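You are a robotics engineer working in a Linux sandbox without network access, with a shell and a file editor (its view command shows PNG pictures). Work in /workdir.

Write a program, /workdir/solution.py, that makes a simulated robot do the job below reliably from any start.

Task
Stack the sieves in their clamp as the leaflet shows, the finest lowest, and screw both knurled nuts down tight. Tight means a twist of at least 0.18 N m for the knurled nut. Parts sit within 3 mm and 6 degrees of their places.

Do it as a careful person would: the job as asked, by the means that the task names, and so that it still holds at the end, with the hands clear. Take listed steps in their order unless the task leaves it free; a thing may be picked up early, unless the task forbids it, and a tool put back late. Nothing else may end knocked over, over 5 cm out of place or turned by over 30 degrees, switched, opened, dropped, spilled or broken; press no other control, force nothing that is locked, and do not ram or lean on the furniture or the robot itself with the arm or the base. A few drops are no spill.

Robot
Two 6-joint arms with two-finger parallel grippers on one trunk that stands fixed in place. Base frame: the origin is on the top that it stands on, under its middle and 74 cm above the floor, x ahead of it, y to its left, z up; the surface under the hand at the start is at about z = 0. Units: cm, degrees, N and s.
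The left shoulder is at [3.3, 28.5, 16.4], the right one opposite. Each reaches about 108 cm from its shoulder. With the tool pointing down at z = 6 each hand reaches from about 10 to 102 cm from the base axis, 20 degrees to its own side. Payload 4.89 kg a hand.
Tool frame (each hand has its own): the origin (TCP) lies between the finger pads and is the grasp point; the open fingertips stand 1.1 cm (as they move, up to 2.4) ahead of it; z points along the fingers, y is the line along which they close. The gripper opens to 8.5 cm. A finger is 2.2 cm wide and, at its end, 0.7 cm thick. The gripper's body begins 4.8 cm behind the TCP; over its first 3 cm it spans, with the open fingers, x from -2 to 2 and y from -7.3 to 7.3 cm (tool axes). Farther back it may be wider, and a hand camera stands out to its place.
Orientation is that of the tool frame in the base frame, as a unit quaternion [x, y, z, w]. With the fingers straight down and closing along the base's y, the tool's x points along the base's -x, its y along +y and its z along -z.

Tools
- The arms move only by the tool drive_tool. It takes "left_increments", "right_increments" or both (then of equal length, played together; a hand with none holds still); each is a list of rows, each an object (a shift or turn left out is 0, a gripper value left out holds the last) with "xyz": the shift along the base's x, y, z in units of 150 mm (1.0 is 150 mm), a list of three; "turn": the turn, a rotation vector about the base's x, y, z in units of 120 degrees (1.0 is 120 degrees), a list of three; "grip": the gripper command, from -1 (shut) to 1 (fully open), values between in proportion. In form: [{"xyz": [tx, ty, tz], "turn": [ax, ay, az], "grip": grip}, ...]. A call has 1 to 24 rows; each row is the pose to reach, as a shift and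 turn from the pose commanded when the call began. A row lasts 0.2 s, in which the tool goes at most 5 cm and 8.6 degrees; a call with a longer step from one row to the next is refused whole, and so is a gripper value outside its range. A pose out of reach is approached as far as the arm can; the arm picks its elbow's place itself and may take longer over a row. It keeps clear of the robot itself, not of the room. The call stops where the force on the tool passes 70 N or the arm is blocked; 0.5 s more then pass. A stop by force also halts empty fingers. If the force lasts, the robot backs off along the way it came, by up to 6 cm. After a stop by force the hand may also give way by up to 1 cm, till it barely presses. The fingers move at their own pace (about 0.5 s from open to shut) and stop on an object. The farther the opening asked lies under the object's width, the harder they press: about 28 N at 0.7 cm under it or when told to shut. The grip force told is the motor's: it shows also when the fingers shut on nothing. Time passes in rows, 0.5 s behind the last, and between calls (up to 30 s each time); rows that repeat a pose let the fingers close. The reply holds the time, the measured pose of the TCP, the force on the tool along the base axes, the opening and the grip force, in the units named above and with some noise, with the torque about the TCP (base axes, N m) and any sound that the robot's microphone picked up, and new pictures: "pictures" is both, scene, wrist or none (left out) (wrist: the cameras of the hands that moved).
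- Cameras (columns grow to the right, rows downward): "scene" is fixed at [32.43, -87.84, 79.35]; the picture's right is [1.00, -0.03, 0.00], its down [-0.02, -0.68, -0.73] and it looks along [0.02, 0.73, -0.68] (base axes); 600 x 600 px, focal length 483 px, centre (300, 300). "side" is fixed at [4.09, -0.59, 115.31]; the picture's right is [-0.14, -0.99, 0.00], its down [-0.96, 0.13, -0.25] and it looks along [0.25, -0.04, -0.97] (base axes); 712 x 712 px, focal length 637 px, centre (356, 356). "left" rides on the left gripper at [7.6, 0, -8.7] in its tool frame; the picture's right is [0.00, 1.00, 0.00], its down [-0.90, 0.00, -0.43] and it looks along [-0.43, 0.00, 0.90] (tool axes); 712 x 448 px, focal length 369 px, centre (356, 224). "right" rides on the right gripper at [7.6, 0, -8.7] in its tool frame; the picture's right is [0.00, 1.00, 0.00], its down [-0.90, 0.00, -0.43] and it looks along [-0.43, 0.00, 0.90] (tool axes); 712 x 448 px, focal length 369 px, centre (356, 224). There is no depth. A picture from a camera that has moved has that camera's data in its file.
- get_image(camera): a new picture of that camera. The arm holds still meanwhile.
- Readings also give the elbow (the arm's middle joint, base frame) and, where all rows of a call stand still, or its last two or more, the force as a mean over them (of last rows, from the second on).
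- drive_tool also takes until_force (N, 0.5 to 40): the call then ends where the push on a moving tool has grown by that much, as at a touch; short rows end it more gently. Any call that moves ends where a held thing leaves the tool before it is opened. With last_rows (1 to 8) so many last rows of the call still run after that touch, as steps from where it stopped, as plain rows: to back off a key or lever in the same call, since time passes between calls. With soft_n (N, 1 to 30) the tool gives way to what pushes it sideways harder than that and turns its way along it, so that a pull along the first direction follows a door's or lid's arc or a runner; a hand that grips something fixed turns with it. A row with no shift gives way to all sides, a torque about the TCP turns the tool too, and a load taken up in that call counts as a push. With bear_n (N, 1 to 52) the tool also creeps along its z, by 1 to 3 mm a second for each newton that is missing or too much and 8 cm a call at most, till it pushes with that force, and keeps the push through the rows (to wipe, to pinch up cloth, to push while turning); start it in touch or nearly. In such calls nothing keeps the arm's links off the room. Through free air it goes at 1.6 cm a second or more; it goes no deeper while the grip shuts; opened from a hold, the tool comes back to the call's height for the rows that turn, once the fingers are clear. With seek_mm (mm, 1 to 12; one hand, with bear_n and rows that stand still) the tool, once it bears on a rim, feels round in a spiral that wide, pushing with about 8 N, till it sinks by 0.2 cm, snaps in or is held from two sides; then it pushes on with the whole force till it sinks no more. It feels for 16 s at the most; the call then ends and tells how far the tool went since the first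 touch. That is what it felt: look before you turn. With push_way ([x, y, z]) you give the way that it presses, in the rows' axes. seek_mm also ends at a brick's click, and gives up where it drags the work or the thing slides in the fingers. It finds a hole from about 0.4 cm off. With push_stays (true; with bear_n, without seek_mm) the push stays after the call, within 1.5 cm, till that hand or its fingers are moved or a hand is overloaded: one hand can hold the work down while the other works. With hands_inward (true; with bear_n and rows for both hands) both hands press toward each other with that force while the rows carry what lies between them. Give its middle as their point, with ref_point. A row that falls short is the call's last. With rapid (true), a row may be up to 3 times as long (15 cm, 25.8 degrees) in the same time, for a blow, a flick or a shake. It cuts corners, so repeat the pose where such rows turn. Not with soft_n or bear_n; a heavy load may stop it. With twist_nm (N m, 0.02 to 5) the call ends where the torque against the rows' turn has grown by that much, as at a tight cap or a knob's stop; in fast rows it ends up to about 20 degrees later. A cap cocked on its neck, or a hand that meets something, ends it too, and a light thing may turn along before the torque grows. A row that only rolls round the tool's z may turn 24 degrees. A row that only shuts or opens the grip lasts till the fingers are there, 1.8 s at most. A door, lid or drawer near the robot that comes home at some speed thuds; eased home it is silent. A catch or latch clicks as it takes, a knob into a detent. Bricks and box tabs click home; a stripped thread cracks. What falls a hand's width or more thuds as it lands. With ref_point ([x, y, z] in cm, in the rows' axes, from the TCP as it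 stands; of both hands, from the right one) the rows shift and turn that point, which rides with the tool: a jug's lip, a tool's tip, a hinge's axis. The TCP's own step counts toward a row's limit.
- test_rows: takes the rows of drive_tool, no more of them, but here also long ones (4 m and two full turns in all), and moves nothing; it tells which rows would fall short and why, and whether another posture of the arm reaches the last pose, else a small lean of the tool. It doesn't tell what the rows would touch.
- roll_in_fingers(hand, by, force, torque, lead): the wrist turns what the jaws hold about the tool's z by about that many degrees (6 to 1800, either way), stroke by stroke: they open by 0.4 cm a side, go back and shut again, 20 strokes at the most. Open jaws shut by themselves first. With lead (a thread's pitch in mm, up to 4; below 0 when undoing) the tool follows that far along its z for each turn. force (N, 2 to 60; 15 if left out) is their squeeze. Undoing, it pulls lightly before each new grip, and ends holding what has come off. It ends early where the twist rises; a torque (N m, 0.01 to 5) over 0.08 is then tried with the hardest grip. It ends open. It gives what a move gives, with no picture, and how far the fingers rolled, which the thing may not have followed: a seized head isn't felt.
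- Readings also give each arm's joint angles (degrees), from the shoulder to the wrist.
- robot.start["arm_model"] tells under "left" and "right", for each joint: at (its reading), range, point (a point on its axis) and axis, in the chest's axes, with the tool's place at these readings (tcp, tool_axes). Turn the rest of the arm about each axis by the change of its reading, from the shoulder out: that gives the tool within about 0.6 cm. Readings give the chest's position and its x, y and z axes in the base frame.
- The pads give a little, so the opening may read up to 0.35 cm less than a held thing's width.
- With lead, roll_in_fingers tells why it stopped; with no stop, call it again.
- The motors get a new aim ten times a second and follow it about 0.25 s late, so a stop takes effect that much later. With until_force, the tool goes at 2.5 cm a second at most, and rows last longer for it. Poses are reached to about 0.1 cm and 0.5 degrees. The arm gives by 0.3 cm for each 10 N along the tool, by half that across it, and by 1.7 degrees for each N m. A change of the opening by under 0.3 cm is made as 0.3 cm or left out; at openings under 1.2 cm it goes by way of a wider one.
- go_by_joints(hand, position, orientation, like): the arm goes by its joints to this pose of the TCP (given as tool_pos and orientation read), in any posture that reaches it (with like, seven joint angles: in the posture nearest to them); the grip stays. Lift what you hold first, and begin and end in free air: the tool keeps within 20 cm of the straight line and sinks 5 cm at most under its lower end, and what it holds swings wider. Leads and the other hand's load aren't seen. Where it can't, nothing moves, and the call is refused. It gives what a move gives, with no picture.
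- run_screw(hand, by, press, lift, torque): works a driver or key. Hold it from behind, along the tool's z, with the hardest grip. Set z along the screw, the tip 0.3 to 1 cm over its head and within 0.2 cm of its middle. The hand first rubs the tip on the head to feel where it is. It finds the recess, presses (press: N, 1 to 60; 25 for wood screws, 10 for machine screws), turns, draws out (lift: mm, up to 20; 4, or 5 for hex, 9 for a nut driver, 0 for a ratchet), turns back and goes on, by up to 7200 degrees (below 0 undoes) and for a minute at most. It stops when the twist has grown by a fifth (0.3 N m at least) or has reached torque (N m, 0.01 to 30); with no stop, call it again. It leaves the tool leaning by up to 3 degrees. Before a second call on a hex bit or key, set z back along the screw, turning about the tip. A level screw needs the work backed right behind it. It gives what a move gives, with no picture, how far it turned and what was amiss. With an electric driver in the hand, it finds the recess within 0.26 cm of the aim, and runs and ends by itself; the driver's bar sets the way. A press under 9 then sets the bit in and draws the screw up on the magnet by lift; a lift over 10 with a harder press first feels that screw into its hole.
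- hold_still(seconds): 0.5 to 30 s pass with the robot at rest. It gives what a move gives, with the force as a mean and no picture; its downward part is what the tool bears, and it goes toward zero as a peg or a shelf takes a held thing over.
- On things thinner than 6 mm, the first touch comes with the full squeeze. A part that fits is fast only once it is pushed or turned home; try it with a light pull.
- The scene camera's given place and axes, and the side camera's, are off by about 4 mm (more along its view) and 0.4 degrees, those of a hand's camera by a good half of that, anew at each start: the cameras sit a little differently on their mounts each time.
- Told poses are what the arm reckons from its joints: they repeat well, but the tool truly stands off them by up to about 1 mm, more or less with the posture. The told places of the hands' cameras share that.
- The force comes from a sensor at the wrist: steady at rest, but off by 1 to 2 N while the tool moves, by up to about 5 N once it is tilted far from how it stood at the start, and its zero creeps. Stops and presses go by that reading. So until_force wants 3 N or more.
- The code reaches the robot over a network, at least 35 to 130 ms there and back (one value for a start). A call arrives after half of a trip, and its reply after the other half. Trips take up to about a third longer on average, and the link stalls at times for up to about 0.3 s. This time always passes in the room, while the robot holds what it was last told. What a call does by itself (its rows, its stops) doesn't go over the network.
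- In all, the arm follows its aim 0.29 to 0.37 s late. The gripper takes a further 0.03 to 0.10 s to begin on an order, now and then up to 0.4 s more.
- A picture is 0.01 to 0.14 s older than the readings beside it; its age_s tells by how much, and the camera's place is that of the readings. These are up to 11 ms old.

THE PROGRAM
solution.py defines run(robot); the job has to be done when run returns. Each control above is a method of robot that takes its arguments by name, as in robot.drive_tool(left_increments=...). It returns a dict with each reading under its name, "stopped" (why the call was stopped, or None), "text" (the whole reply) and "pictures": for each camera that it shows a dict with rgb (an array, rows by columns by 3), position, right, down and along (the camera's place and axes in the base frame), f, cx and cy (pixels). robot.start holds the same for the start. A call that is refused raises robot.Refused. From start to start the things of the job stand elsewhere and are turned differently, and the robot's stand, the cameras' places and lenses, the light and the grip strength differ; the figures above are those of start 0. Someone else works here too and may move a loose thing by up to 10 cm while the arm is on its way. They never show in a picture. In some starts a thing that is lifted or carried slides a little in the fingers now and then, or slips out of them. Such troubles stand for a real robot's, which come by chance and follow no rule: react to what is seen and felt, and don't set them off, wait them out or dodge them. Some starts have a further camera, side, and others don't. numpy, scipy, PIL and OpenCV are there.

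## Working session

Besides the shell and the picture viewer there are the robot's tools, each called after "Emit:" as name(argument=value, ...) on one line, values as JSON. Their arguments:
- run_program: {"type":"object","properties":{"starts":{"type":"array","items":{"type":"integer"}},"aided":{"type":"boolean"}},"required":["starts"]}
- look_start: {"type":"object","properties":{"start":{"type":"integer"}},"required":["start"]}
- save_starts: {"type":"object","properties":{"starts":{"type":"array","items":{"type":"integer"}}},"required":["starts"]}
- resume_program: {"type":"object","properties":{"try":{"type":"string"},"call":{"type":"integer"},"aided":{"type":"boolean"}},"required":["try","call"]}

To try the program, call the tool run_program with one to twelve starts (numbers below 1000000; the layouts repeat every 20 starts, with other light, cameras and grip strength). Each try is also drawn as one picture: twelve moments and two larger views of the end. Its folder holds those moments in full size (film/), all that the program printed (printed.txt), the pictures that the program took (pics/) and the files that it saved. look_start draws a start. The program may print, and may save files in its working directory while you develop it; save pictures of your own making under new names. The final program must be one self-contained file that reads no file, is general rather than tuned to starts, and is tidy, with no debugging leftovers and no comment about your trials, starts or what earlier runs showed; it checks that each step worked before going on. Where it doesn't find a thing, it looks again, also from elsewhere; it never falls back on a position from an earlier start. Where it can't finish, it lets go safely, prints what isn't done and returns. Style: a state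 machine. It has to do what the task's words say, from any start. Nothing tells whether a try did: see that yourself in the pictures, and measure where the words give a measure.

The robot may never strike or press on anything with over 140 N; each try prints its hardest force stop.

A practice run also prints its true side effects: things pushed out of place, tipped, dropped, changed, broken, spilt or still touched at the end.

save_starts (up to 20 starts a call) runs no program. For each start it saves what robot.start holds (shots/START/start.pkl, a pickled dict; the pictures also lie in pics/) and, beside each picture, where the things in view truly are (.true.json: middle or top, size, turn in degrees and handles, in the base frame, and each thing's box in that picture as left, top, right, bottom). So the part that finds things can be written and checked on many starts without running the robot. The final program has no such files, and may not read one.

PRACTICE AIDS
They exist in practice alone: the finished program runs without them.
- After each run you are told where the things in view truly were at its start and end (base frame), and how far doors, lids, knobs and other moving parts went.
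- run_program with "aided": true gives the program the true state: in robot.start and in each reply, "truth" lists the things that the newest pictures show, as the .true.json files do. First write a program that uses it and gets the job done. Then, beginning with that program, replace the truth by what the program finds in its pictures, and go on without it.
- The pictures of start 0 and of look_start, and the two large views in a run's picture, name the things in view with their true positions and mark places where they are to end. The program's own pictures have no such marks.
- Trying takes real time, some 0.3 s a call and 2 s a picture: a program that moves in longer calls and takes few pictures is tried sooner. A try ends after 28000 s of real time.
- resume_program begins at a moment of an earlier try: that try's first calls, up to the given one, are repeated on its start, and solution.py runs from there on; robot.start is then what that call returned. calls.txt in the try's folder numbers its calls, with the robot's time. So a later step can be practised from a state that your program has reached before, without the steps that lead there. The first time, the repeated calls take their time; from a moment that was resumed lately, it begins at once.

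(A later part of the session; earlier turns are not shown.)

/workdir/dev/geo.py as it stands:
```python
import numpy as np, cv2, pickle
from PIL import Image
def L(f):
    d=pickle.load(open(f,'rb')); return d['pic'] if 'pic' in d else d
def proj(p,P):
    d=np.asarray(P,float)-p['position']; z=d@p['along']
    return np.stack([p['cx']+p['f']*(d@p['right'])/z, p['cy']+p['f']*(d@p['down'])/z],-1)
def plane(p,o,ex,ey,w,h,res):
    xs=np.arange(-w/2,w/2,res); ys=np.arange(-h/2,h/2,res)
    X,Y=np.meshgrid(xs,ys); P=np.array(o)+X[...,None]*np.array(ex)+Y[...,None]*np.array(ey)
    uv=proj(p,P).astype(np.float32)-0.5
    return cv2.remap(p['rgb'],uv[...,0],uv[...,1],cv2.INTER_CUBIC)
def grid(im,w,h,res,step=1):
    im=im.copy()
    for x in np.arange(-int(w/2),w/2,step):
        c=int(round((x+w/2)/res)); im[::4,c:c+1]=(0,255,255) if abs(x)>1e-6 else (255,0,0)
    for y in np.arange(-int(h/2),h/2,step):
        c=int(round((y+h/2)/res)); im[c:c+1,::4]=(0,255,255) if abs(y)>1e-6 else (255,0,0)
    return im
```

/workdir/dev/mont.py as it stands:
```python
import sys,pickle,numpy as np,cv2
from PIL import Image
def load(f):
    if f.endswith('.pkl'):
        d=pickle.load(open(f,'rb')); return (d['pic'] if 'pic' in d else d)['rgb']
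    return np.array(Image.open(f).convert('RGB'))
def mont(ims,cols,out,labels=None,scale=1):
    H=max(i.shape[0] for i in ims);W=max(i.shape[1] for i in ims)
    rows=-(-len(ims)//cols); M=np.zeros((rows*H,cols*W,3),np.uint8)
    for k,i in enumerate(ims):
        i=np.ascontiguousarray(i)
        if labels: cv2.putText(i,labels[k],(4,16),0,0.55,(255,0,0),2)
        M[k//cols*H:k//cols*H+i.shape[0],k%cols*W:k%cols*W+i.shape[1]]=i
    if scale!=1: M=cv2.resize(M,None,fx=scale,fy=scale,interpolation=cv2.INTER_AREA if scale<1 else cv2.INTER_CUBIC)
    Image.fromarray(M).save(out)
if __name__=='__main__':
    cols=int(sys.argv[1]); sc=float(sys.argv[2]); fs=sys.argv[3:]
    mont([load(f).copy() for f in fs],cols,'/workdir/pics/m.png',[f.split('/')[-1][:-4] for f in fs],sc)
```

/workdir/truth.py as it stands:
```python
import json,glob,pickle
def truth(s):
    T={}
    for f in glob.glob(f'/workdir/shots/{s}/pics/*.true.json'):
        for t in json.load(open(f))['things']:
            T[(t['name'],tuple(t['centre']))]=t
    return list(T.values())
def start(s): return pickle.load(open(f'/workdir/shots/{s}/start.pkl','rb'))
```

```bash
cd /workdir; cat runs/006*/printed.txt | cut -c1-700 | head -70
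```

```text
TEST {'stopped': None, 'every row is in reach': '', 'pictures': {}} 
TEST {'stopped': None, 'left hand would fall short': "row 2 (row 2: the arm would meet the robot's body; short by 2.4 cm and 0.0 degrees; no clear posture reaches the last pose from here; it does with the tool turned by [-11.0, 11.0, 0.0] degrees about the base axes)", 'pictures': {}} 
TEST {'stopped': None, 'left hand would fall short': "row 2 (row 2: the arm would meet the robot's body; short by 2.4 cm and 0.0 degrees; no clear posture reaches the last pose from here; it does with the tool turned by [0.0, -15.0, 0.0] degrees about the base axes)", 'pictures': {}} 
TEST {'stopped': None, 'every row is in reach': '', 'pictures': {}} 
TEST {'stopped': None, 'every row is in reach': '', 'pictures': {}} 
bar grip t 19.1 real 13 [42.12, 19.18, 2.66] [0.675, 0.738, -0.003, -0.001] F [-0.5, 0.7, -0.1] M [-0.17, -0.11, 0.01] w 2.6 27.0 q [13.9, 9.6, 0.0, 133.5, 142.9, 89.8, -71.0]
bar over t 24.8 real 19 [26.1, 0.08, 27.22] [0.701, 0.713, 0.001, 0.002] F [-0.4, 0.8, -1.4] M [-0.1, -0.07, 0.01] w 2.6 27.7 q [47.7, -5.5, 0.0, 106.2, 100.9, 90.1, -41.3]
STOPPED drive_tool stopped in row 5 (left hand): the force on the tool changed by as much as was asked; the commanded pose now li
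bar touch t 26.5 real 20 [26.07, 0.05, 26.4] [0.702, 0.713, -0.001, 0.002] F [-1.6, 0.0, -2.7] M [0.02, -0.05, -0.05] w 2.6 27.2 q [47.7, -5.3, 0.0, 107.3, 102.2, 90.0, -41.4]
["stopped in row 5 (left hand): the force on the tool changed by as much as was asked; the commanded pose now lies on the row's line, as far along as the tool got"]
[('sieve clamp', [26.0, 0.1, 11.9], 0, [0.0, 23.8]), ('clamp bar', [26.1, 0.1, 24.4], 0, [23.7, 25.2])]
[('sieve clamp', [26.0, 0.1, 11.9], 0, [0.0, 23.8]), ('clamp bar', [26.0, 0.0, 21.1], 0, [20.4, 21.8])]
washer grip t 36.2 real 28 [28.39, 13.22, 2.65] [-0.003, 1.0, 0.001, -0.001] F [-0.3, -0.6, 0.4] M [0.08, -0.05, 0.02] w 2.21 25.4 q [30.6, 1.9, 0.0, 142.9, 144.6, 90.1, 30.9]
washer over t 41.0 real 33 [25.88, 7.15, 27.03] [0.002, 1.0, 0.001, -0.001] F [0.1, -0.2, 0.1] M [0.03, 0.01, 0.02] w 2.21 25.2 q [40.8, -14.7, 0.0, 113.9, 99.0, 90.0, 40.6]
STOPPED drive_tool stopped in row 11 (left hand): the force on the tool changed by as much as was asked; the commanded pose now l
washer touch t 43.9 real 36 [25.94, 7.07, 24.43] [0.002, 1.0, 0.001, -0.001] F [-0.5, -0.4, 0.3] M [0.04, -0.09, 0.03] w 2.21 24.3 q [40.9, -13.8, 0.0, 117.1, 103.2, 90.0, 40.6]
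["stopped in row 11 (left hand): the force on the tool changed by as much as was asked; the commanded pose now lies on the row's line, as far along as the tool got"]
[('sieve clamp', [26.0, 0.1, 11.9], 0, [0.0, 23.8]), ('thick washer', [25.9, 7.0, 22.3], 0, [21.8, 22.8]), ('thick washer', [30.0, -15.1, 0.5], 0, [0.0, 1.0])]
[('sieve clamp', [26.0, 0.1, 11.9], 0, [0.0, 23.8]), ('thick washer', [25.9, 7.0, 22.3], 0, [21.8, 22.8]), ('thick washer', [30.0, -15.1, 0.5], 0, [0.0, 1.0])]
nut grip t 57.4 real 45 [37.57, -17.4, 2.63] [0.002, 1.0, -0.003, -0.002] F [-1.7, 0.4, 0.5] M [-0.03, -0.23, 0.02] w 2.89 25.7 q [18.5, 6.6, 0.0, 137.4, 143.7, 90.2, 18.7]
nut over t 63.3 real 51 [25.92, 7.07, 27.21] [-0.002, 1.0, -0.002, 0.001] F [-0.8, 0.0, -0.5] M [-0.01, -0.1, 0.02] w 2.89 25.6 q [53.4, 3.7, 0.0, 97.1, 100.8, 90.2, 53.2]
STOPPED drive_tool stopped in row 6 (right hand): the force on the tool changed by as much as was asked; the commanded pose now l
nut touch t 65.0 real 53 [25.91, 7.06, 26.11] [-0.002, 1.0, -0.002, 0.002] F [-0.1, 0.9, -2.2] M [-0.12, -0.09, 0.02] w 2.83 25.0 q [53.4, 4.0, 0.0, 98.4, 102.5, 90.2, 53.2]
["stopped in row 6 (right hand): the force on the tool changed by as much as was asked; the commanded pose now lies on the row's line, as far along as the tool got"]
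[('sieve clamp', [26.0, 0.1, 11.9], 0, [0.0, 23.8]), ('knurled nut', [25.9, 7.1, 24.4], 0, [23.6, 25.2]), ('knurled nut', [43.0, -17.4, 0.8], 0, [0.0, 1.6])]
roll t 127.6 real 101 [25.93, 7.13, 25.67] [0.765, 0.643, -0.008, 0.001] F [-0.7, 0.7, -0.7] M [-0.1, -0.1, 0.01] w 4.32 0.0 q [53.3, 4.7, 0.0, 98.2, 102.1, 89.9, 153.1]
['fingers rolled: 1000.0', 'strokes: 7']
[('sieve clamp', [26.0, 0.1, 11.9], 0, -89.0, [0.0, 23.8]), ('knurled nut', [25.9, 7.1, 24.0], 0, -113.0, [23.2, 24.8]), ('knurled nut', [43.0, -17.4, 0.8], 0, 151.0, [0.0, 1.6])]
roll t 187.7 real 150 [25.9, 7.15, 25.34] [0.767, 0.642, -0.002, -0.003] F [-0.8, 0.5, -0.3] M [-0.06, -0.12, 0.01] w 4.21 0.0 q [53.2, 4.3, 0.0, 99.2, 103.5, 89.7, 153.2]
['fingers rolled: 900.0', 'strokes: 6']
[('sieve clamp', [26.0, 0.1, 11.9], 0, -89.0, [0.0, 23.8]), ('knurled nut', [25.9, 7.1, 23.7], 0, 66.0, [22.9, 24.5]), ('knurled nut', [43.0, -17.4, 0.8], 0, 151.0, [0.0, 1.6])]
STOPPED roll_in_fingers the twist at the wrist rose to the torque asked for
roll t 222.7 real 183 [25.91, 7.13, 25.29] [-0.17, 0.985, 0.001, -0.006] F [-1.0, 0.5, 0.1] M [-0.07, -0.15, 0.02] w 4.21 0.1 q [53.0, 4.5, 0.0, 99.1, 103.1, 89.4, 33.4]
['fingers rolled: 281.0', 'strokes: 4', 'stopped: the twist at the wrist rose to the torque asked for']
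[('sieve clamp', [26.0, 0.1, 11.9], 0, -89.0, [0.0, 23.8]), ('knurled nut', [25.9, 7.1, 23.6], 0, 125.0, [22.8, 24.4]), ('knurled nut', [43.0, -17.4, 0.8], 0, 151.0, [0.0, 1.6])]
[('sieve clamp', [26.0, 0.1, 11.9], 0, [0.0, 23.8]), ('knurled nut', [25.9, 7.1, 23.6], 0, [22.8, 24.4]), ('knurled nut', [43.0, -17.4, 0.8], 0, [0.0, 1.6])]
```

```bash
cd /workdir/runs/006_start12; python3 ../../dev/mont.py 3 0.8 r0.pkl posts_0.pkl posts_1.pkl bar_1.pkl bar_3.pkl bar_5.pkl washer_1.pkl washer_3.pkl washer_5.pkl nut_0.pkl nut_3.pkl nut_5.pkl
```

```text
(no output)
```

View /workdir/pics/m.png

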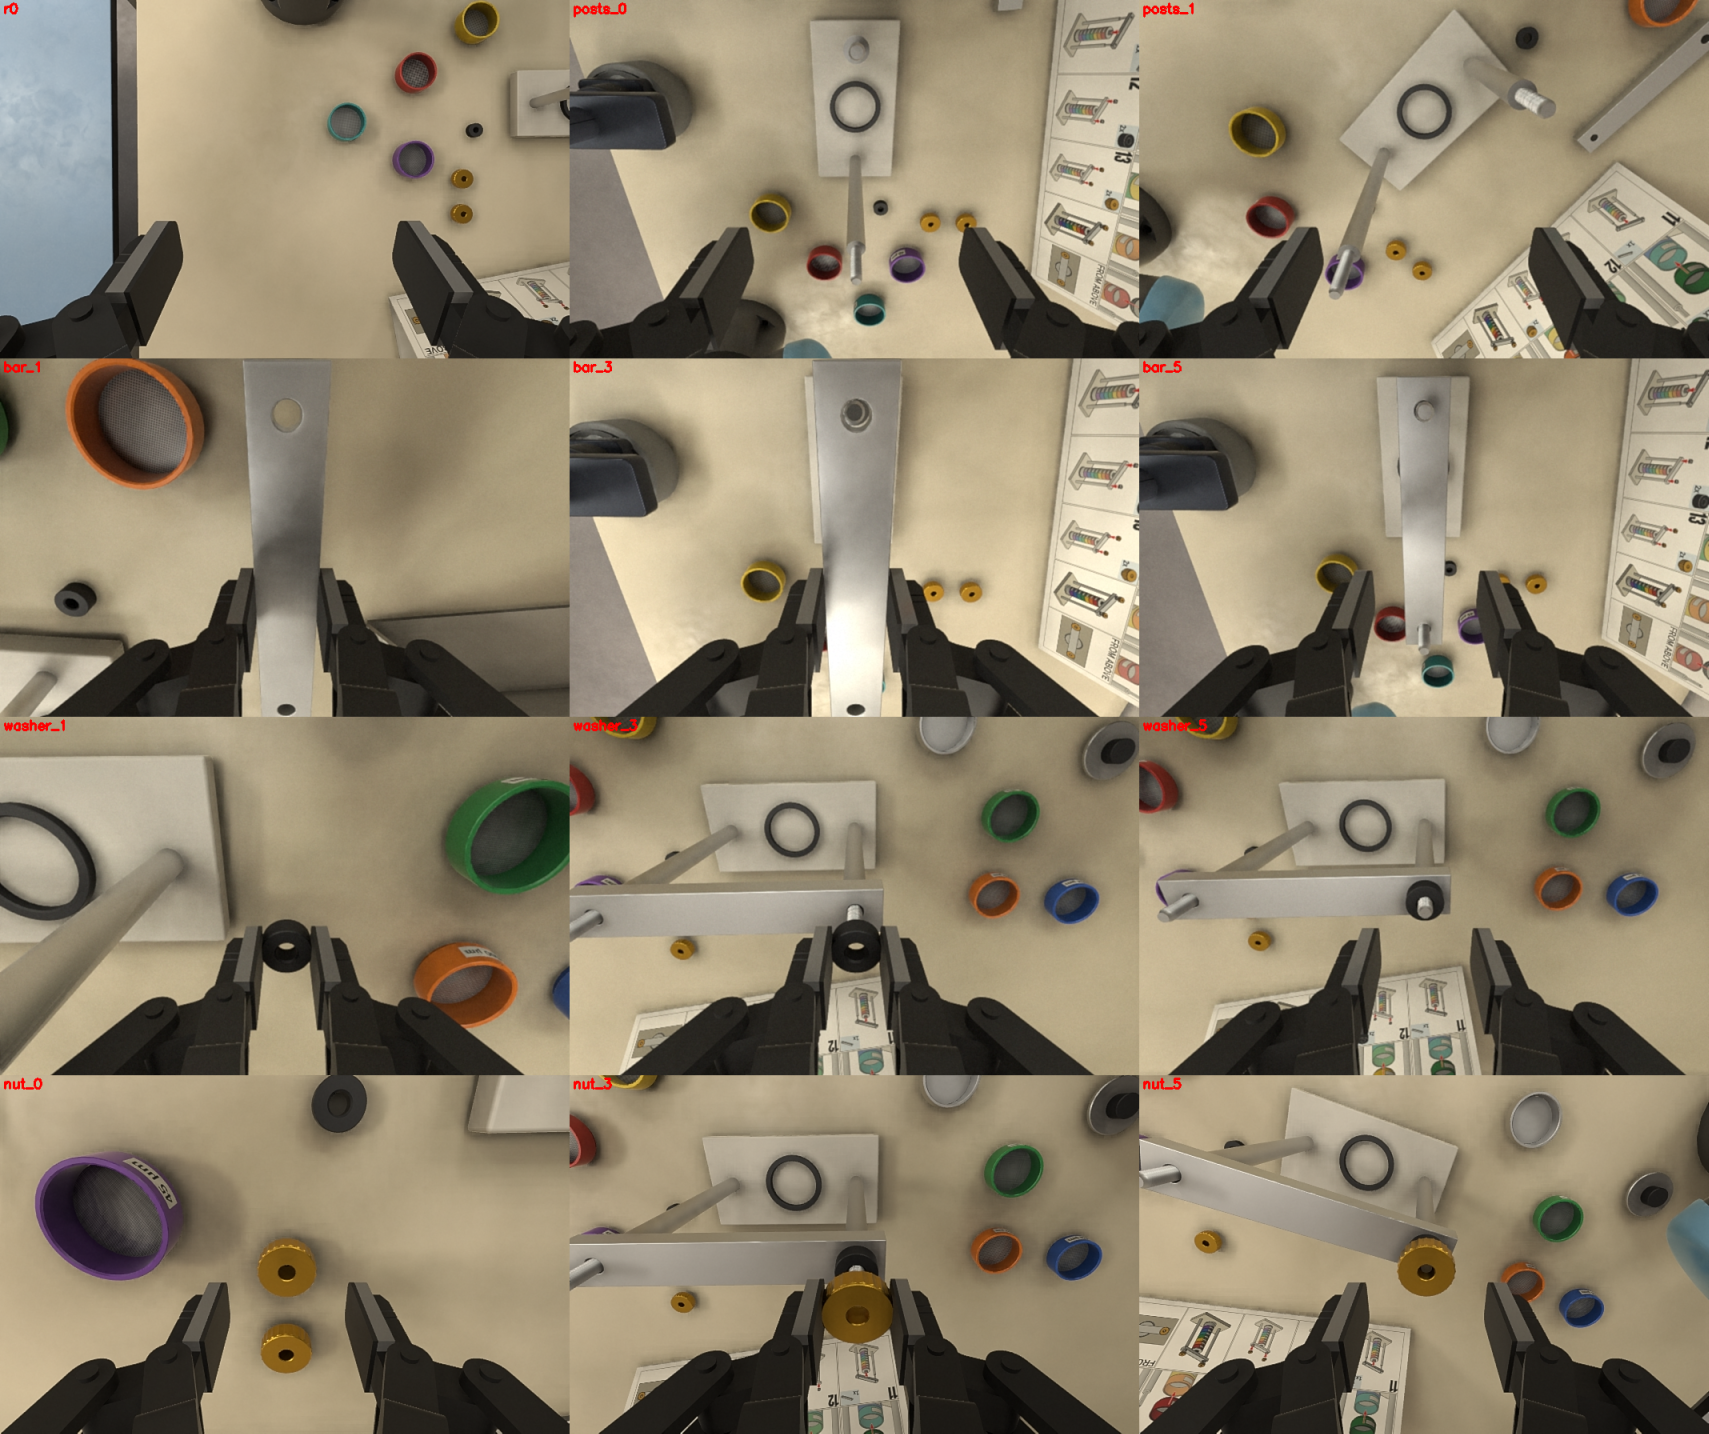

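```bash
cd /workdir/dev; python3 -c "
from geo import *; from mont import mont
import sys; sys.path.insert(0,'..')
from truth import *
ims=[]
for s,c in [(3,'side'),(5,'side'),(17,'side'),(16,'scene')]:
    p=start(s)['pictures'][c]; ims.append(grid(plane(p,[0,0,16],[1,0,0],[0,0,-1],40,40,0.1),40,40,0.1,5)) 
for s in (2,12):
    p=start(s)['pictures']['side']; ims.append(grid(plane(p,[0,0,12],[0,-1,0],[-1,0,0],40,40,0.1),40,40,0.1,5)) 
for f in ('006_start12/bar_3','005_start0/lid_1'):
    p=L('../runs/'+f+'.pkl'); ims.append(grid(plane(p,[0,0,12],[0,-1,0],[-1,0,0],40,40,0.1),40,40,0.1,5)) 
mont(ims,4,'../pics/m.png',scale=0.9)
"
```

```text
(no output)
```

View /workdir/pics/m.png

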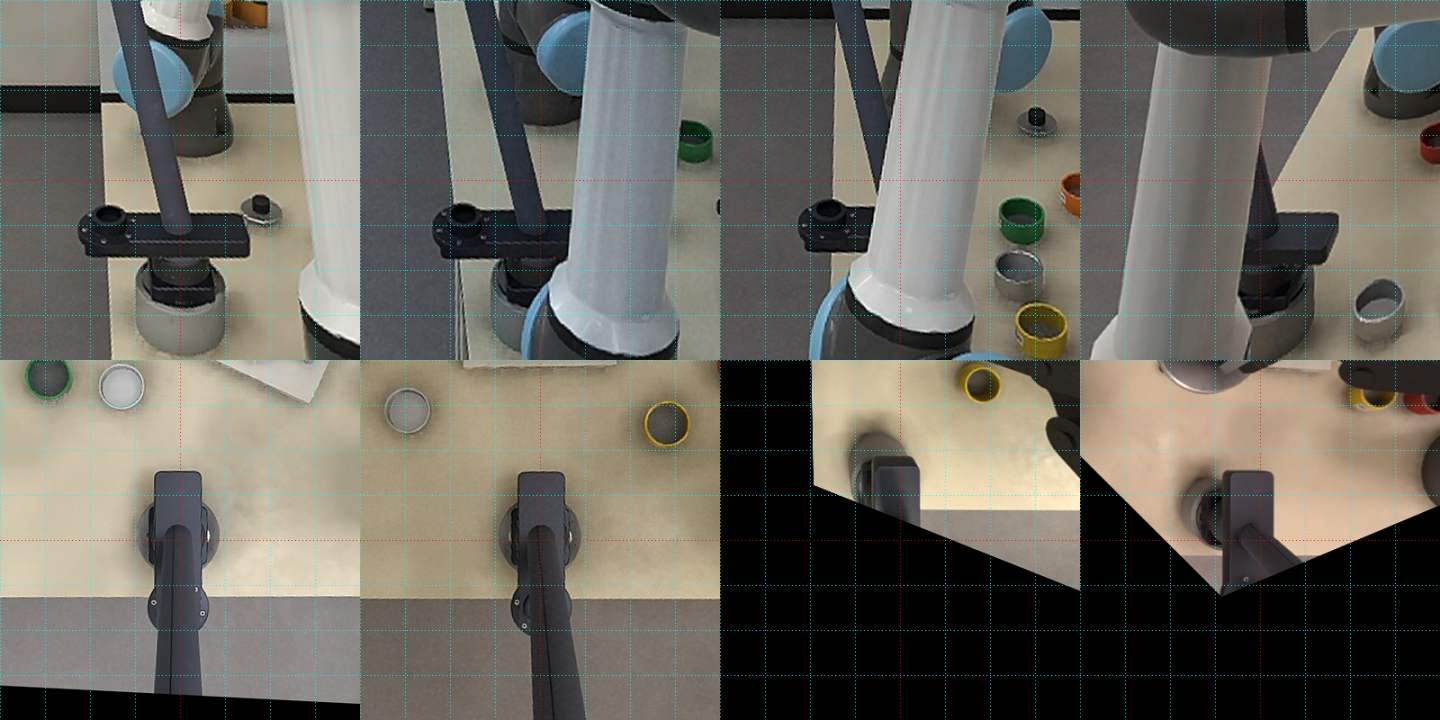

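```bash
cd /workdir/dev; python3 -c "
from geo import *; from mont import mont
p=L('../runs/004_start0/b1.pkl'); im=p['rgb'][260:448,0:260].astype(float)
im=(np.clip(im/200,0,1)**0.6*255).astype(np.uint8)
im=cv2.resize(im,None,fx=5,fy=5,interpolation=cv2.INTER_CUBIC)
for x in range(0,260,20): im[::6,x*5]=(0,255,255); cv2.putText(im,str(x),(x*5+2,12),0,0.45,(255,0,0),1)
for y in range(0,188,20): im[y*5,::6]=(0,255,255); cv2.putText(im,str(y+260),(2,y*5+24),0,0.45,(255,0,0),1)
Image.fromarray(im).save('../pics/m.png')
"
```

```text
(no output)
```

View /workdir/pics/m.png

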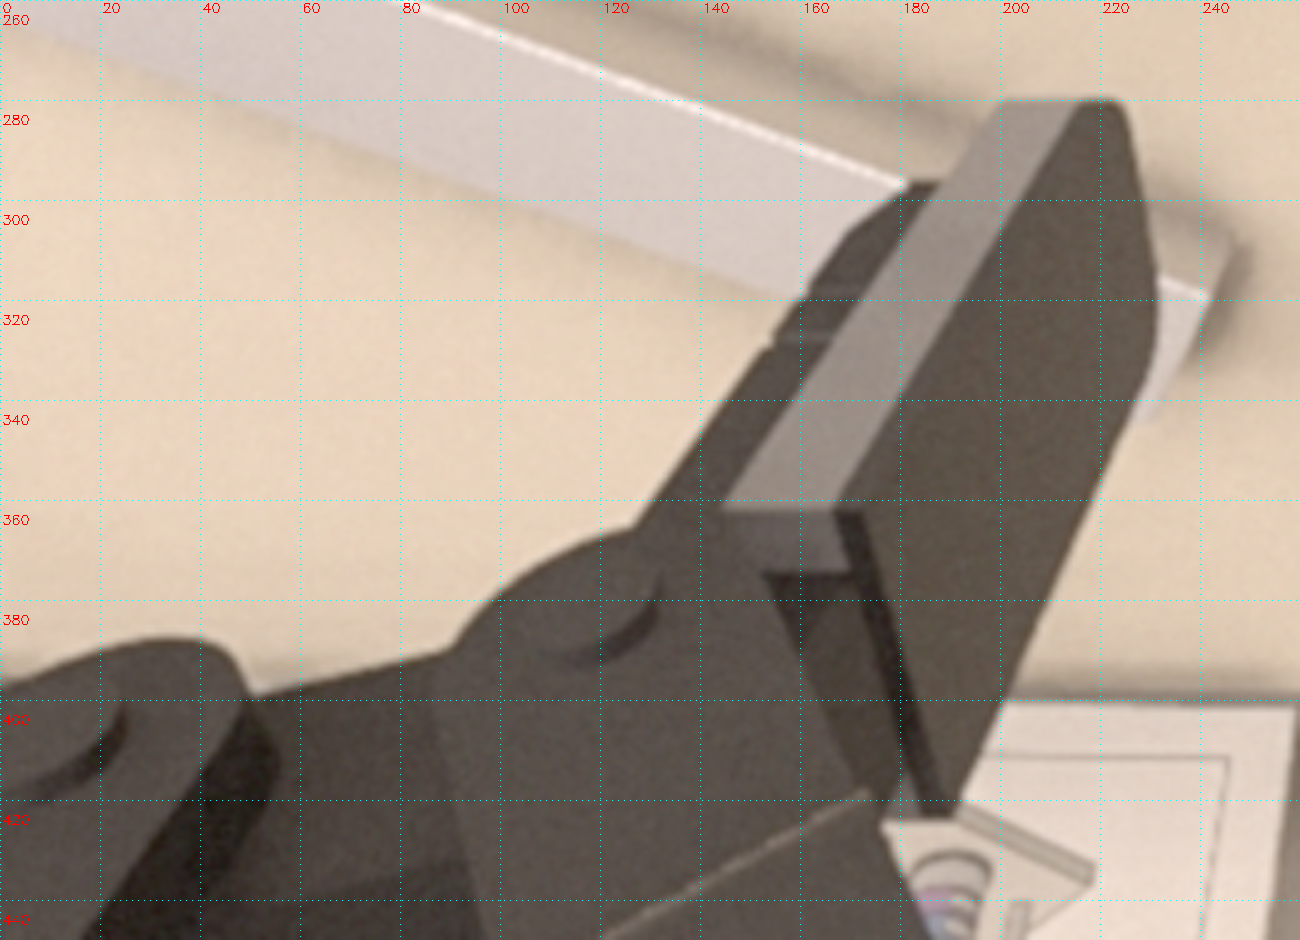

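```bash
mkdir -p /workdir/src && cd /workdir/src && cat > a_head.py <<'E'
"""Stack the sieves in their clamp, fit bar and washers, and screw both nuts down tight.

Units are cm, degrees and N in the robot's base frame. A hand pose is
[x, y, z, heading, tilt]: the fingers always close along a level line, the heading
is the way the hand camera faces, and a positive tilt leans the fingertips that way.
"""
import itertools
from dataclasses import dataclass, field

import cv2
import numpy as np
from scipy.spatial.transform import Rotation

# ---------------------------------------------------------------- the kit

SIEVES = ("purple", "blue", "teal", "green", "yellow", "orange", "red")  # finest first
STACK = ("pan",) + SIEVES + ("lid",)
STEPS = STACK + ("bar", "washer", "washer", "nut", "nut")


@dataclass(frozen=True)
class Shape:
    radius: float  # what it takes up on the table
    height: float
    width: float  # between the pads
    pinch: float  # height of the fingertips over its underside
    opening: float  # of the fingers as they come and go


CUP = Shape(2.8, 2.6, 5.6, 1.0, 7.0)
SHAPES = {
    **{name: CUP for name in ("pan",) + SIEVES},
    "lid": Shape(2.8, 2.4, 2.4, 1.3, 4.2),
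    "bar": Shape(1.3, 1.4, 2.6, 0.3, 4.4),
    "washer": Shape(1.1, 1.0, 2.2, 0.25, 3.8),
    "nut": Shape(1.45, 1.6, 2.9, 0.35, 4.5),
}
BORE, SPIGOT, LID_TOP, KNOB = 2.5, 0.6, 1.0, 1.2
BAR_HALF, HOLE = 8.5, 0.45
BASE_HALF, BASE_TOP, RING, RING_TOP = (9.5, 5.0), 1.9, 3.1, 2.5
SPAN, POST, SHOULDER, STUD, STUD_TOP = 7.0, 0.75, 20.4, 0.4, 23.8
PITCH = 2.0  # of the stack
THREAD = 1.25  # mm a turn
TWIST = 0.28  # N m; the task asks for 0.18 at least

UP = np.array([0.0, 0.0, 1.0])


class Setback(Exception):
    """A step did not work out; it may be tried again."""


class Stuck(Exception):
    """The job cannot go on."""


def wrap(angle, period=360.0):
    return (angle + period / 2) % period - period / 2


def unit(angle):
    """Level unit vector(s) at a bearing."""
    a = np.radians(angle)
    return np.stack([np.cos(a), np.sin(a), np.zeros_like(a)], -1)


def bearing(v):
    return np.degrees(np.arctan2(v[..., 1], v[..., 0]))


def norm(v):
    return np.linalg.norm(v, axis=-1)


def dot(a, b):
    return (a * b).sum(-1)


def at_height(point, z):
    return np.array([point[0], point[1], z], float)


E
cat > b_kin.py <<'E'
# ---------------------------------------------------------------- the robot's shape

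MIRROR = {"right": 1.0, "left": -1.0}
ROOT = np.array([6.0, -42.0, 16.4])  # of the right arm; the left one mirrors it
UPPER_ARM, FOREARM, WRIST_SIDE, WRIST_AHEAD, HAND_LENGTH = 42.5, 39.2, 13.4, 10.0, 24.2
JOINT_LOW = np.array([-165.0, -90.0, 15.0, -60.0, 25.0, -168.0])
JOINT_HIGH = np.array([165.0, 105.0, 156.0, 265.0, 155.0, 168.0])
OPEN = 8.5


def pose(point, heading, tilt=0.0):
    return np.array([*point, heading, tilt], float)


def raised(p, dz):
    return p + np.array([0, 0, dz, 0, 0])


def tool_axes(p):
    """Rotation matrix (or matrices) of hand poses."""
    ahead, side = unit(p[..., 3]), unit(p[..., 3] + 90)
    t = np.radians(p[..., 4])[..., None]
    return np.stack([-ahead * np.cos(t) - UP * np.sin(t), side, ahead * np.sin(t) - UP * np.cos(t)], -1)


def tip_lead(opening):
    """How far the fingertips stand ahead of the TCP."""
    sine = 0.643 - (OPEN - opening) / 11.4
    return 1.1 + 5.7 * (np.sqrt(1 - sine**2) - 0.766)


def hand_balls(opening):
    """The hand as balls (x, y, z, radius) in the tool frame."""
    dy, dz = (opening - OPEN) / 2, tip_lead(opening) - 1.1
    finger = [(0.7, 4.65, 0.7, 0.42, 1), (0.65, 4.7, -0.3, 0.52, 1), (0.55, 4.9, -1.5, 0.75, 1),
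              (0.5, 5.3, -2.9, 1.1, 1), (0.5, 6.7, -4.0, 0.9, 1), (0.4, 6.6, -6.2, 0.95, 0.6),
              (0.5, 6.2, -8.5, 1.0, 0.3), (1.1, 3.6, -5.0, 1.0, 0.7)]
    balls = [(sx * x, sy * (y + dy * share), z + dz * share, r)
             for x, y, z, r, share in finger for sx in (1, -1) for sy in (1, -1)]
    balls += [(0, 1.8, -7.0, 2.2), (0, -1.8, -7.0, 2.2), (8.1, 0, -9.8, 3.1), (5.0, 0, -11.5, 1.9)]
    balls += [(0, 0, z, 4.2) for z in (-10.5, -14, -17.5, -21, -24.2, -27)]
    return np.array(balls)


def arm_chain(side, poses):
    """Inverse kinematics, elbow up: joint angles, the balls of the inner arm and of the outer arm."""
    flip = np.array([1.0, MIRROR[side], 1.0])
    axes = tool_axes(poses)
    x_axis, z_axis = axes[..., 0] * flip, axes[..., 2] * flip
    wrist = poses[:, :3] * flip - HAND_LENGTH * z_axis - ROOT
    with np.errstate(invalid="ignore"):
        pan = bearing(wrist) - np.degrees(np.arcsin(WRIST_SIDE / norm(wrist[:, :2])))
        out, inward = unit(pan), unit(pan + 90)
        dip = np.arctan2(-dot(z_axis, out), -z_axis[:, 2])
        ahead = out * np.cos(dip)[:, None] - UP * np.sin(dip)[:, None]
        knuckle = wrist - WRIST_AHEAD * ahead
        r, h = dot(knuckle, out), knuckle[:, 2]
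        bend = np.arccos((r**2 + h**2 - UPPER_ARM**2 - FOREARM**2) / (2 * UPPER_ARM * FOREARM))
    lean = np.arctan2(r, h) - np.arctan2(FOREARM * np.sin(bend), UPPER_ARM + FOREARM * np.cos(bend))
    roll = np.arctan2(dot(np.cross(-ahead, x_axis), z_axis), dot(-ahead, x_axis))
    joints = np.column_stack([pan, np.degrees(np.column_stack(
        [lean, bend, lean + bend - dip, np.arccos(dot(z_axis, inward)), roll]))])
    elbow = UPPER_ARM * (out * np.sin(lean)[:, None] + UP * np.cos(lean)[:, None])
    fore_end = knuckle - 12.7 * inward
    inner = [(inward * d, 6.3) for d in (0, 5, 10, 15.8)]
    inner += [(13.8 * inward + elbow * s, 5.5) for s in np.linspace(0.15, 1, 7)]
    outer = [(elbow + inward * d, 6.0) for d in (1, 8, 14)]
    outer += [(elbow + (fore_end - elbow) * s, 4.3) for s in np.linspace(0.12, 1, 8)]
    outer += [(knuckle - inward * d, 4.2) for d in (14.5, 9, 4.5, 0)] + [(wrist - 5 * ahead, 4.1)]

    def balls(parts):
        return np.stack([np.column_stack([(c + ROOT) * flip, np.full(len(c), r)]) for c, r in parts], 1)

    return joints, balls(inner), balls(outer)


def carried(balls, poses):
    """Balls of the tool frame at each of the poses."""
    centres = poses[:, None, :3] + np.einsum("nij,kj->nki", tool_axes(poses), balls[:, :3])
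    return np.concatenate([centres, np.broadcast_to(balls[:, 3:], centres.shape[:2] + (1,))], -1)


def ball_gap(a, b):
    return (norm(a[:, :, None, :3] - b[:, None, :, :3]) - a[:, :, None, 3] - b[:, None, :, 3]).min((1, 2))


def prism(centre, top, radius=0.0, half=(0.0, 0.0), angle=0.0, bottom=-1.0):
    """An upright obstacle whose ground plan is a rounded rectangle."""
    return [centre[0], centre[1], np.cos(np.radians(angle)), np.sin(np.radians(angle)), *half, radius, bottom, top]


def prism_gap(balls, prisms):
    x, y, c, s, hx, hy, radius, bottom, top = np.array(prisms, float).T
    dx, dy, z = balls[..., 0, None] - x, balls[..., 1, None] - y, balls[..., 2, None]
    level = np.hypot(np.maximum(abs(dx * c + dy * s) - hx, 0), np.maximum(abs(dy * c - dx * s) - hy, 0)) - radius
    upright = np.maximum(bottom - z, z - top)
    gap = np.hypot(np.maximum(level, 0), np.maximum(upright, 0)) + np.minimum(np.maximum(level, upright), 0)
    return (gap - balls[..., 3, None]).min((-1, -2))


def arm_foot(side):
    centre = ROOT * [1, MIRROR[side], 1]
    return [prism(centre, 24, 6.2), prism(centre, 2.5, 7.7)]


CAMERA_STAND = [prism((0, 0), 8, 5.2), prism((-2, 0), 12, half=(10, 3), bottom=7),
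                prism((-3, 0), 40, 1.8, (3, 0)), prism((-12, 0), 120, 2.0, (7, 0), bottom=40)]


def clearance(side, poses, tool, prisms, other_arm):
    """The least gap between arm and surroundings at each pose; far below zero where it is out of reach."""
    joints, inner, outer = arm_chain(side, poses)
    hand = carried(tool, poses)
    moving = np.concatenate([hand, outer], 1)
    low = np.concatenate([hand, outer[:, -5:]], 1)
    gap = np.minimum.reduce([
        prism_gap(np.concatenate([moving, inner], 1), prisms),
        prism_gap(low, arm_foot(side)) - 0.5,
        ball_gap(low, inner) - 1.5,
        ball_gap(hand[:, tool[:, 2] > -13], outer[:, :-2]) - 1.0,
        ball_gap(moving[:, moving[0, :, 3] > 2], other_arm[None]) - 4.0,
        (hand[..., 2] - hand[..., 3]).min(1) + 1.5,
    ])
    reachable = ((joints > JOINT_LOW) & (joints < JOINT_HIGH)).all(1)
    return np.where(reachable, gap, -99.0)


def sampled(way, stride=4.5, turn=8.0):
    """The poses along straight legs through the waypoints, the first left out."""
    poses = []
    for a, b in zip(way, way[1:]):
        n = int(np.ceil(max(norm(b[:3] - a[:3]) / stride, norm(b[3:] - a[3:]) / turn, 1e-6)))
        poses += [a + (b - a) * (i + 1) / n for i in range(n)]
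    return np.array(poses)


E
cd ..; cat > dev/t_kin.py <<'E'
exec(open('/workdir/src/a_head.py').read()+open('/workdir/src/b_kin.py').read())
np.set_printoptions(precision=1,suppress=True,linewidth=150)
for side,p,q in [('left',[33.07,15.48,5.04,0,45],[41.1,23.4,156.5,216.7,117.6,31.7]),('left',[22.06,-1.87,28.08,-20,30],[63.8,-11.6,120.7,131.8,110.4,39.7]),('left',[43.8,-0.34,5.02,-116,0],[34.6,22.4,110.3,133,90.1,-81.5]),('right',[37.57,-17.4,2.63,0,0],[18.5,6.6,137.4,143.7,90.2,18.7]),('right',[25.93,7.13,25.67,-100,0],[53.3,4.7,98.2,102.1,89.9,153.1])]:
    j,i,o=arm_chain(side,np.array([p],float)); print(j[0],q)
# feasibility of picks
import sys; sys.path.insert(0,'/workdir')
from truth import truth
import time
def park(side):
    p=np.array([[35,-66*MIRROR[side],36,-30*MIRROR[side],0.]]); j,i,o=arm_chain(side,p); return np.concatenate([i,o,carried(hand_balls(8.5),p)[:,-8:]],1)[0]
def key(n):
    for k in SHAPES:
        if k in n.split(): return k
for s in range(20):
    if s==14: continue
    T=truth(s); cl=[t for t in T if t['name']=='sieve clamp'][0]; C=np.array(cl['centre']); u=unit(float(cl['yaw']))
    clamp=[prism(C,2.5,half=BASE_HALF,angle=cl['yaw'])]+[prism(C+k*7*u,23.8,POST) for k in(1,-1)]
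    lf=[t for t in T if t['name']=='leaflet'][0]
    out=[]
    for t in T:
        k=key(t['name'])
        if k is None: continue
        sh=SHAPES[k]
        obs=clamp+CAMERA_STAND+[prism(o['centre'],o['size'][2],SHAPES[key(o['name'])].radius) if 'bar' not in o['name'] else prism(o['centre'],1.4,half=(8.5,1.3),angle=o['yaw']) for o in T if o is not t and key(o['name'])]
        res=[]
        for side,other in(('left','right'),('right','left')):
            best=None
            for tilt in (0,15,-15,25,-25,35,-35,45,-45):
                hs=np.arange(-180,180,10.) if k!='bar' else np.array([t['yaw'],t['yaw']+180.])
                P=np.array([[*t['centre'][:2],sh.pinch+tip_lead(sh.width),h,tilt] for h in hs])
                g=np.minimum(*[clearance(side,raised(P,dz),hand_balls(sh.opening),obs+arm_foot(other),park(other)) for dz in (0,5)])
                if (g>0.4).any(): best=(tilt,int((g>0.4).sum())); break
            res.append(best)
        if not any(r and r[0]==0 and r[1]>=(1 if k=='bar' else 12) for r in res): out.append((k,t['centre'][:2],res))
    pl=[]
    for side,other in(('left','right'),('right','left')):
        P=np.array([[*C[:2],4.9,cl['yaw']+45+90*i,0] for i in range(4)])
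        pl.append(clearance(side,P,hand_balls(7),clamp[1:]+CAMERA_STAND+arm_foot(other),park(other)))
    print(s,'place',pl[0],pl[1],out)
E
python3 dev/t_kin.py
```

```text
[ 41.2  23.6 156.5 217.1 117.8  31.7] [41.1, 23.4, 156.5, 216.7, 117.6, 31.7]
[ 63.7 -11.6 120.8 131.8 110.2  39.6] [63.8, -11.6, 120.7, 131.8, 110.4, 39.7]
[ 34.6  22.5 110.  132.5  90.  -81.4] [34.6, 22.4, 110.3, 133, 90.1, -81.5]
[ 18.4   6.5 137.7 144.2  90.   18.4] [18.5, 6.6, 137.4, 143.7, 90.2, 18.7]
[ 53.3   4.2  98.9 103.1  90.  153.3] [53.3, 4.7, 98.2, 102.1, 89.9, 153.1]
0 place [  2.   2. -99.   2.] [  2.   2.   2. -99.] [('blue', [24.0, 28.6], [(15, 9), None]), ('teal', [18.3, -46.0], [None, (35, 6)]), ('yellow', [18.8, -24.6], [(35, 1), (15, 3)]), ('red', [18.0, -33.9], [None, (35, 6)])]
1 place [2. 2. 2. 2.] [1.8 1.8 1.8 1.8] [('teal', [14.1, -24.4], [(25, 6), (25, 7)]), ('green', [24.2, 25.4], [(15, 13), None]), ('lid', [15.4, 27.1], [(25, 6), None])]
2 place [2. 2. 2. 2.] [1.8 1.8 1.8 1.8] [('yellow', [18.3, -26.0], [None, (15, 2)]), ('red', [25.5, -35.8], [None, (15, 5)]), ('lid', [20.1, 27.9], [(15, 5), None]), ('washer', [28.8, -27.4], [(25, 7), (15, 14)])]
3 place [2.  2.  0.9 2. ] [1.7 1.7 1.7 1.7] [('yellow', [24.2, -30.7], [None, (15, 6)]), ('red', [29.7, -41.3], [(25, 3), (15, 11)]), ('lid', [13.3, 19.6], [(15, 11), (15, 12)])]
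4 place [  2.   2. -99.   2.] [  2.   2.   2. -99.] [('blue', [28.7, 33.7], [(15, 12), (35, 2)]), ('green', [12.6, 19.0], [(15, 11), (15, 11)]), ('orange', [23.6, 23.8], [(15, 14), (35, 1)]), ('red', [17.2, -27.8], [None, (25, 7)]), ('lid', [14.8, 29.4], [(25, 5), None])]
5 place [  2.   2. -99.   2.] [  2.   2.   2. -99.] [('teal', [24.4, -35.1], [None, (15, 3)]), ('green', [24.7, 29.0], [(15, 9), None]), ('red', [16.0, -24.4], [(25, 3), (15, 5)]), ('lid', [14.7, 24.3], [(15, 5), (25, 5)])]
6 place [  2.   2. -99.   2.] [  2.   2.   2. -99.] [('teal', [31.0, -48.7], [(25, 1), (15, 14)]), ('yellow', [12.0, -17.1], [(15, 14), (15, 11)]), ('red', [13.9, -27.9], [None, (25, 5)]), ('lid', [14.0, 20.2], [(15, 10), (15, 6)])]
7 place [1.8 1.8 1.8 1.8] [2. 2. 2. 2.] [('teal', [31.9, -48.6], [(25, 2), (15, 15)]), ('yellow', [17.7, -25.7], [(45, 1), (15, 3)]), ('red', [27.9, -38.0], [None, (15, 8)]), ('lid', [23.7, 22.3], [(15, 16), (15, 6)])]
8 place [  2.   -3.3 -99.    2. ] [2. 2. 2. 2.] [('teal', [19.5, -54.9], [None, (25, 7)]), ('yellow', [11.8, -30.6], [None, (35, 6)]), ('red', [19.3, -42.4], [None, (35, 6)]), ('washer', [21.4, -34.6], [None, (25, 2)])]
9 place [  2.   2. -99.   2.] [  2.   2.   2. -99.] [('yellow', [12.6, -17.8], [(15, 16), (15, 9)]), ('red', [18.2, -29.6], [None, (25, 4)]), ('lid', [13.9, 18.9], [(15, 13), (15, 10)]), ('washer', [26.2, -26.3], [(35, 4), (15, 9)])]
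10 place [ 1.5 -4.1  1.5  1.5] [2. 2. 2. 2.] [('teal', [14.9, -54.3], [None, (25, 2)]), ('yellow', [21.0, -34.5], [None, (25, 2)]), ('red', [18.7, -44.4], [None, (35, 6)])]
11 place [2. 2. 2. 2.] [1.7 1.7 1.7 1.7] [('teal', [14.7, -27.0], [None, (25, 6)]), ('green', [12.4, 16.5], [(15, 14), (15, 5)]), ('red', [23.7, -28.6], [None, (15, 8)]), ('lid', [11.2, 25.7], [(25, 6), (25, 6)])]
12 place [  2.   2. -99.   2.] [  2.   2.   2. -99.] [('teal', [29.0, -35.4], [(35, 3), (15, 11)]), ('green', [24.6, 24.7], [(15, 13), (35, 2)]), ('red', [21.5, -24.9], [None, (15, 10)]), ('lid', [18.1, 34.4], [(35, 7), None])]
13 place [  2.   2. -99.   2.] [  2.   2.   2. -99.] [('blue', [28.7, 28.5], [(15, 15), (25, 4)]), ('teal', [31.5, -48.4], [(25, 2), (15, 14)]), ('yellow', [26.5, -25.9], [(25, 2), (15, 10)]), ('red', [32.7, -39.3], [(15, 8), (15, 16)]), ('lid', [13.5, 21.3], [(15, 9), (15, 3)])]
15 place [2. 2. 2. 2.] [1.6 1.6 1.6 1.6] [('teal', [27.0, -37.8], [None, (15, 6)]), ('green', [22.0, 25.6], [(15, 9), None]), ('lid', [24.2, 33.9], [(15, 5), None])]
16 place [1.6 1.6 1.6 1.6] [2. 2. 2. 2.] [('pan', [12.4, -0.4], [(0, 7), (0, 7)]), ('teal', [28.2, -45.1], [(25, 2), (15, 8)]), ('yellow', [26.2, -26.0], [(35, 1), (15, 8)]), ('red', [13.4, -27.6], [(45, 1), (25, 5)]), ('lid', [16.4, 23.2], [(15, 8), (25, 2)])]
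17 place [2. 2. 2. 2.] [1.7 1.7 1.7 1.7] [('blue', [30.6, 36.1], [(15, 13), (25, 5)]), ('lid', [20.7, 36.8], [(25, 6), None])]
18 place [2. 2. 2. 2.] [2. 2. 2. 2.] [('teal', [25.2, -47.9], [(45, 1), (15, 5)]), ('yellow', [13.0, -24.5], [(25, 8), (25, 7)]), ('red', [25.1, -29.4], [None, (15, 6)]), ('lid', [14.1, 19.3], [(15, 12), (15, 6)])]
19 place [1.6 1.6 1.6 1.6] [2. 2. 2. 2.] [('teal', [26.3, -36.6], [None, (15, 5)]), ('green', [15.1, 19.9], [(15, 12), (15, 3)]), ('orange', [24.4, 27.6], [(15, 10), (45, 2)]), ('red', [11.2, -24.1], [(25, 10), (25, 6)]), ('lid', [15.4, 32.2], [(35, 7), None])]
```

```bash
cd /workdir; python3 - <<'E'
import pickle
d=pickle.load(open('runs/004_start0/b2.pkl','rb')); p=d['pic']; print({k:v for k,v in p.items() if k!='rgb'}); print(d['last']['left_tool_pos'],d['last']['left_orientation'])
import numpy as np
from scipy.spatial.transform import Rotation as Rot
import glob
for f in sorted(glob.glob('runs/00[46]*/*.pkl'))[::5]:
    d=pickle.load(open(f,'rb')); p=d['pic']
    if p['rgb'].shape[0]!=448: continue
    h=min(('left','right'),key=lambda h:np.linalg.norm(np.array(d['last'][h+'_tool_pos'])-p['position']))
    R=Rot.from_quat(d['last'][h+'_orientation']).as_matrix()
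    print(h,np.round(R.T@(p['position']-d['last'][h+'_tool_pos']),3),np.round(R.T@p['along'],4),np.round(R.T@p['right'],4),p['f'],p['age_s'])
from truth import start
print([ (start(s)['pictures']['left']['f'],start(s)['pictures']['right']['f']) for s in range(0,20,3)])
for s in range(0,20,3):
    d=start(s);p=d['pictures']['right'];h='right'
    R=Rot.from_quat(d[h+'_orientation']).as_matrix()
    print(np.round(R.T@(p['position']-d[h+'_tool_pos']),3),np.round(R.T@p['along'],4),np.round(R.T@p['right'],4))
E
```

```text
{'position': array([21.5 , 15.42,  5.82]), 'right': array([-2.e-04,  1.e+00, -3.e-04]), 'down': array([3.363e-01, 3.000e-04, 9.418e-01]), 'along': array([ 0.9418,  0.    , -0.3363]), 'f': 368.9, 'cx': 356.0, 'cy': 224.0, 'age_s': 0.045}
[33.07, 15.48, 5.04] [0.0, 0.925, 0.0, 0.381]
left [ 7.625 -0.07  -8.701] [-4.289e-01  2.000e-04  9.033e-01] [9.e-04 1.e+00 1.e-04] 368.9 0.03
left [ 7.595 -0.035 -8.67 ] [-4.290e-01 -1.000e-04  9.033e-01] [0.e+00 1.e+00 1.e-04] 368.9 0.025
left [ 7.58  -0.084 -8.663] [-4.335e-01  1.000e-04  9.012e-01] [5.e-04 1.e+00 0.e+00] 368.9 0.027
left [ 7.6   -0.054 -8.701] [-4.327e-01 -6.000e-04  9.015e-01] [7.e-04 1.e+00 1.e-03] 368.9 0.11
right [ 7.49   0.022 -8.74 ] [-0.4293 -0.0013  0.9032] [-6.0e-04  1.0e+00  1.2e-03] 368.9 0.101
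right [ 7.612  0.03  -8.714] [-0.4312  0.0016  0.9023] [ 2.1e-03  1.0e+00 -7.0e-04] 368.9 0.11
right [ 7.536  0.022 -8.766] [-0.4296 -0.0017  0.903 ] [-6.0e-04  1.0e+00  1.6e-03] 368.9 0.103
left [ 7.627  0.037 -8.655] [-4.307e-01 -6.000e-04  9.025e-01] [3.e-04 1.e+00 8.e-04] 368.9 0.11
[(368.9, 368.9), (368.9, 368.9), (368.9, 368.9), (368.9, 368.9), (368.9, 368.9), (368.9, 368.9), (368.9, 368.9)]
[ 7.61   0.085 -8.74 ] [-4.314e-01  6.000e-04  9.021e-01] [-3.e-04  1.e+00 -8.e-04]
[ 7.57  0.02 -8.72] [-0.4304  0.      0.9026] [1.e-04 1.e+00 0.e+00]
[ 7.51  -0.065 -8.73 ] [-0.4307  0.0016  0.9024] [ 8.0e-04  1.0e+00 -1.3e-03]
[ 7.61  0.02 -8.72] [-4.296e-01  7.000e-04  9.030e-01] [-8.0e-04  1.0e+00 -1.1e-03]
[ 7.48   0.047 -8.74 ] [-0.4299 -0.0019  0.9029] [-4.0e-04  1.0e+00  1.9e-03]
[ 7.64   0.025 -8.73 ] [-4.310e-01 -1.000e-04  9.023e-01] [1.e-04 1.e+00 2.e-04]
[ 7.497 -0.04  -8.715] [-4.313e-01 -1.000e-04  9.022e-01] [-1.e-04  1.e+00 -0.e+00]
```

```bash
cd /workdir; python3 - <<'E'
import pickle,os
import numpy as np
from scipy.spatial.transform import Rotation as Rot
import glob
np.set_printoptions(precision=3,suppress=True,linewidth=150)
for run in ('004','006'):
  for f in sorted(glob.glob(f'runs/{run}*/*.pkl'),key=os.path.getmtime)[::2]:
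    d=pickle.load(open(f,'rb')); p=d['pic']
    if p['rgb'].shape[0]!=448: continue
    h=min(('left','right'),key=lambda h:np.linalg.norm(np.array(d['last'][h+'_tool_pos'])-p['position']))
    R=Rot.from_quat(d['last'][h+'_orientation']).as_matrix()
    print(h,os.path.basename(f),d['last'][h+'_tool_pos'],'tool',R.T@(p['position']-d['last'][h+'_tool_pos']),'world',p['position']-d['last'][h+'_tool_pos']-R@[7.58,0,-8.72])
E
```

```text
left a0.pkl [39.99, 18.99, 36.0] tool [ 7.625 -0.07  -8.701] world [-0.045 -0.07  -0.02 ]
left b1.pkl [37.75, 15.53, 11.96] tool [ 7.613 -0.107 -8.715] world [-0.033 -0.107 -0.005]
left b3.pkl [24.55, 17.1, 11.97] tool [ 7.595 -0.035 -8.67 ] world [-0.015 -0.035 -0.05 ]
left b5.pkl [16.02, 12.12, 5.95] tool [ 7.549 -0.067 -8.688] world [-0.026 -0.069 -0.032]
left b7.pkl [19.95, 12.01, 9.96] tool [ 7.585 -0.123 -8.685] world [-0.091 -0.084 -0.034]
left b9.pkl [35.07, 11.99, 11.99] tool [ 7.601 -0.139 -8.677] world [-0.113 -0.083 -0.042]
left c0.pkl [27.61, -8.92, 32.01] tool [ 7.567 -0.12  -8.665] world [-0.076 -0.094 -0.056]
left c2.pkl [22.06, -1.87, 28.08] tool [ 7.631 -0.095 -8.679] world [-0.055 -0.081 -0.061]
right r0.pkl [39.98, -44.92, 36.0] tool [ 7.536  0.022 -8.766] world [0.059 0.022 0.024]
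left posts_1.pkl [26.01, 0.12, 26.99] tool [ 7.644 -0.011 -8.66 ] world [-0.053  0.037 -0.06 ]
left bar_0.pkl [42.07, 19.23, 6.02] tool [ 7.599 -0.045 -8.668] world [-0.046  0.015 -0.051]
left bar_2.pkl [25.92, 0.17, 28.99] tool [ 7.622 -0.05  -8.669] world [-0.051  0.041 -0.05 ]
left bar_4.pkl [26.07, 0.05, 26.4] tool [ 7.585 -0.05  -8.682] world [-0.05   0.004 -0.038]
left washer_0.pkl [28.38, 13.17, 6.03] tool [ 7.605  0.045 -8.69 ] world [-0.025  0.045 -0.03 ]
left washer_2.pkl [25.89, 7.07, 29.03] tool [ 7.593  0.018 -8.666] world [-0.013  0.017 -0.055]
left washer_4.pkl [25.94, 7.07, 24.43] tool [ 7.627  0.037 -8.655] world [-0.047  0.037 -0.065]
right nut_0.pkl [37.6, -17.26, 6.09] tool [ 7.513 -0.002 -8.705] world [ 0.067 -0.003 -0.015]
right nut_2.pkl [25.87, 7.08, 29.01] tool [ 7.49   0.022 -8.74 ] world [0.09  0.023 0.02 ]
right nut_4.pkl [25.91, 7.06, 26.11] tool [ 7.505  0.035 -8.73 ] world [0.075 0.036 0.01 ]
right nut_r1.pkl [25.9, 7.15, 25.34] tool [ 7.612  0.03  -8.714] world [ 0.035  0.026 -0.006]
right nut_5.pkl [25.87, 7.12, 29.02] tool [ 7.478 -0.026 -8.715] world [ 0.105  0.01  -0.006]
```

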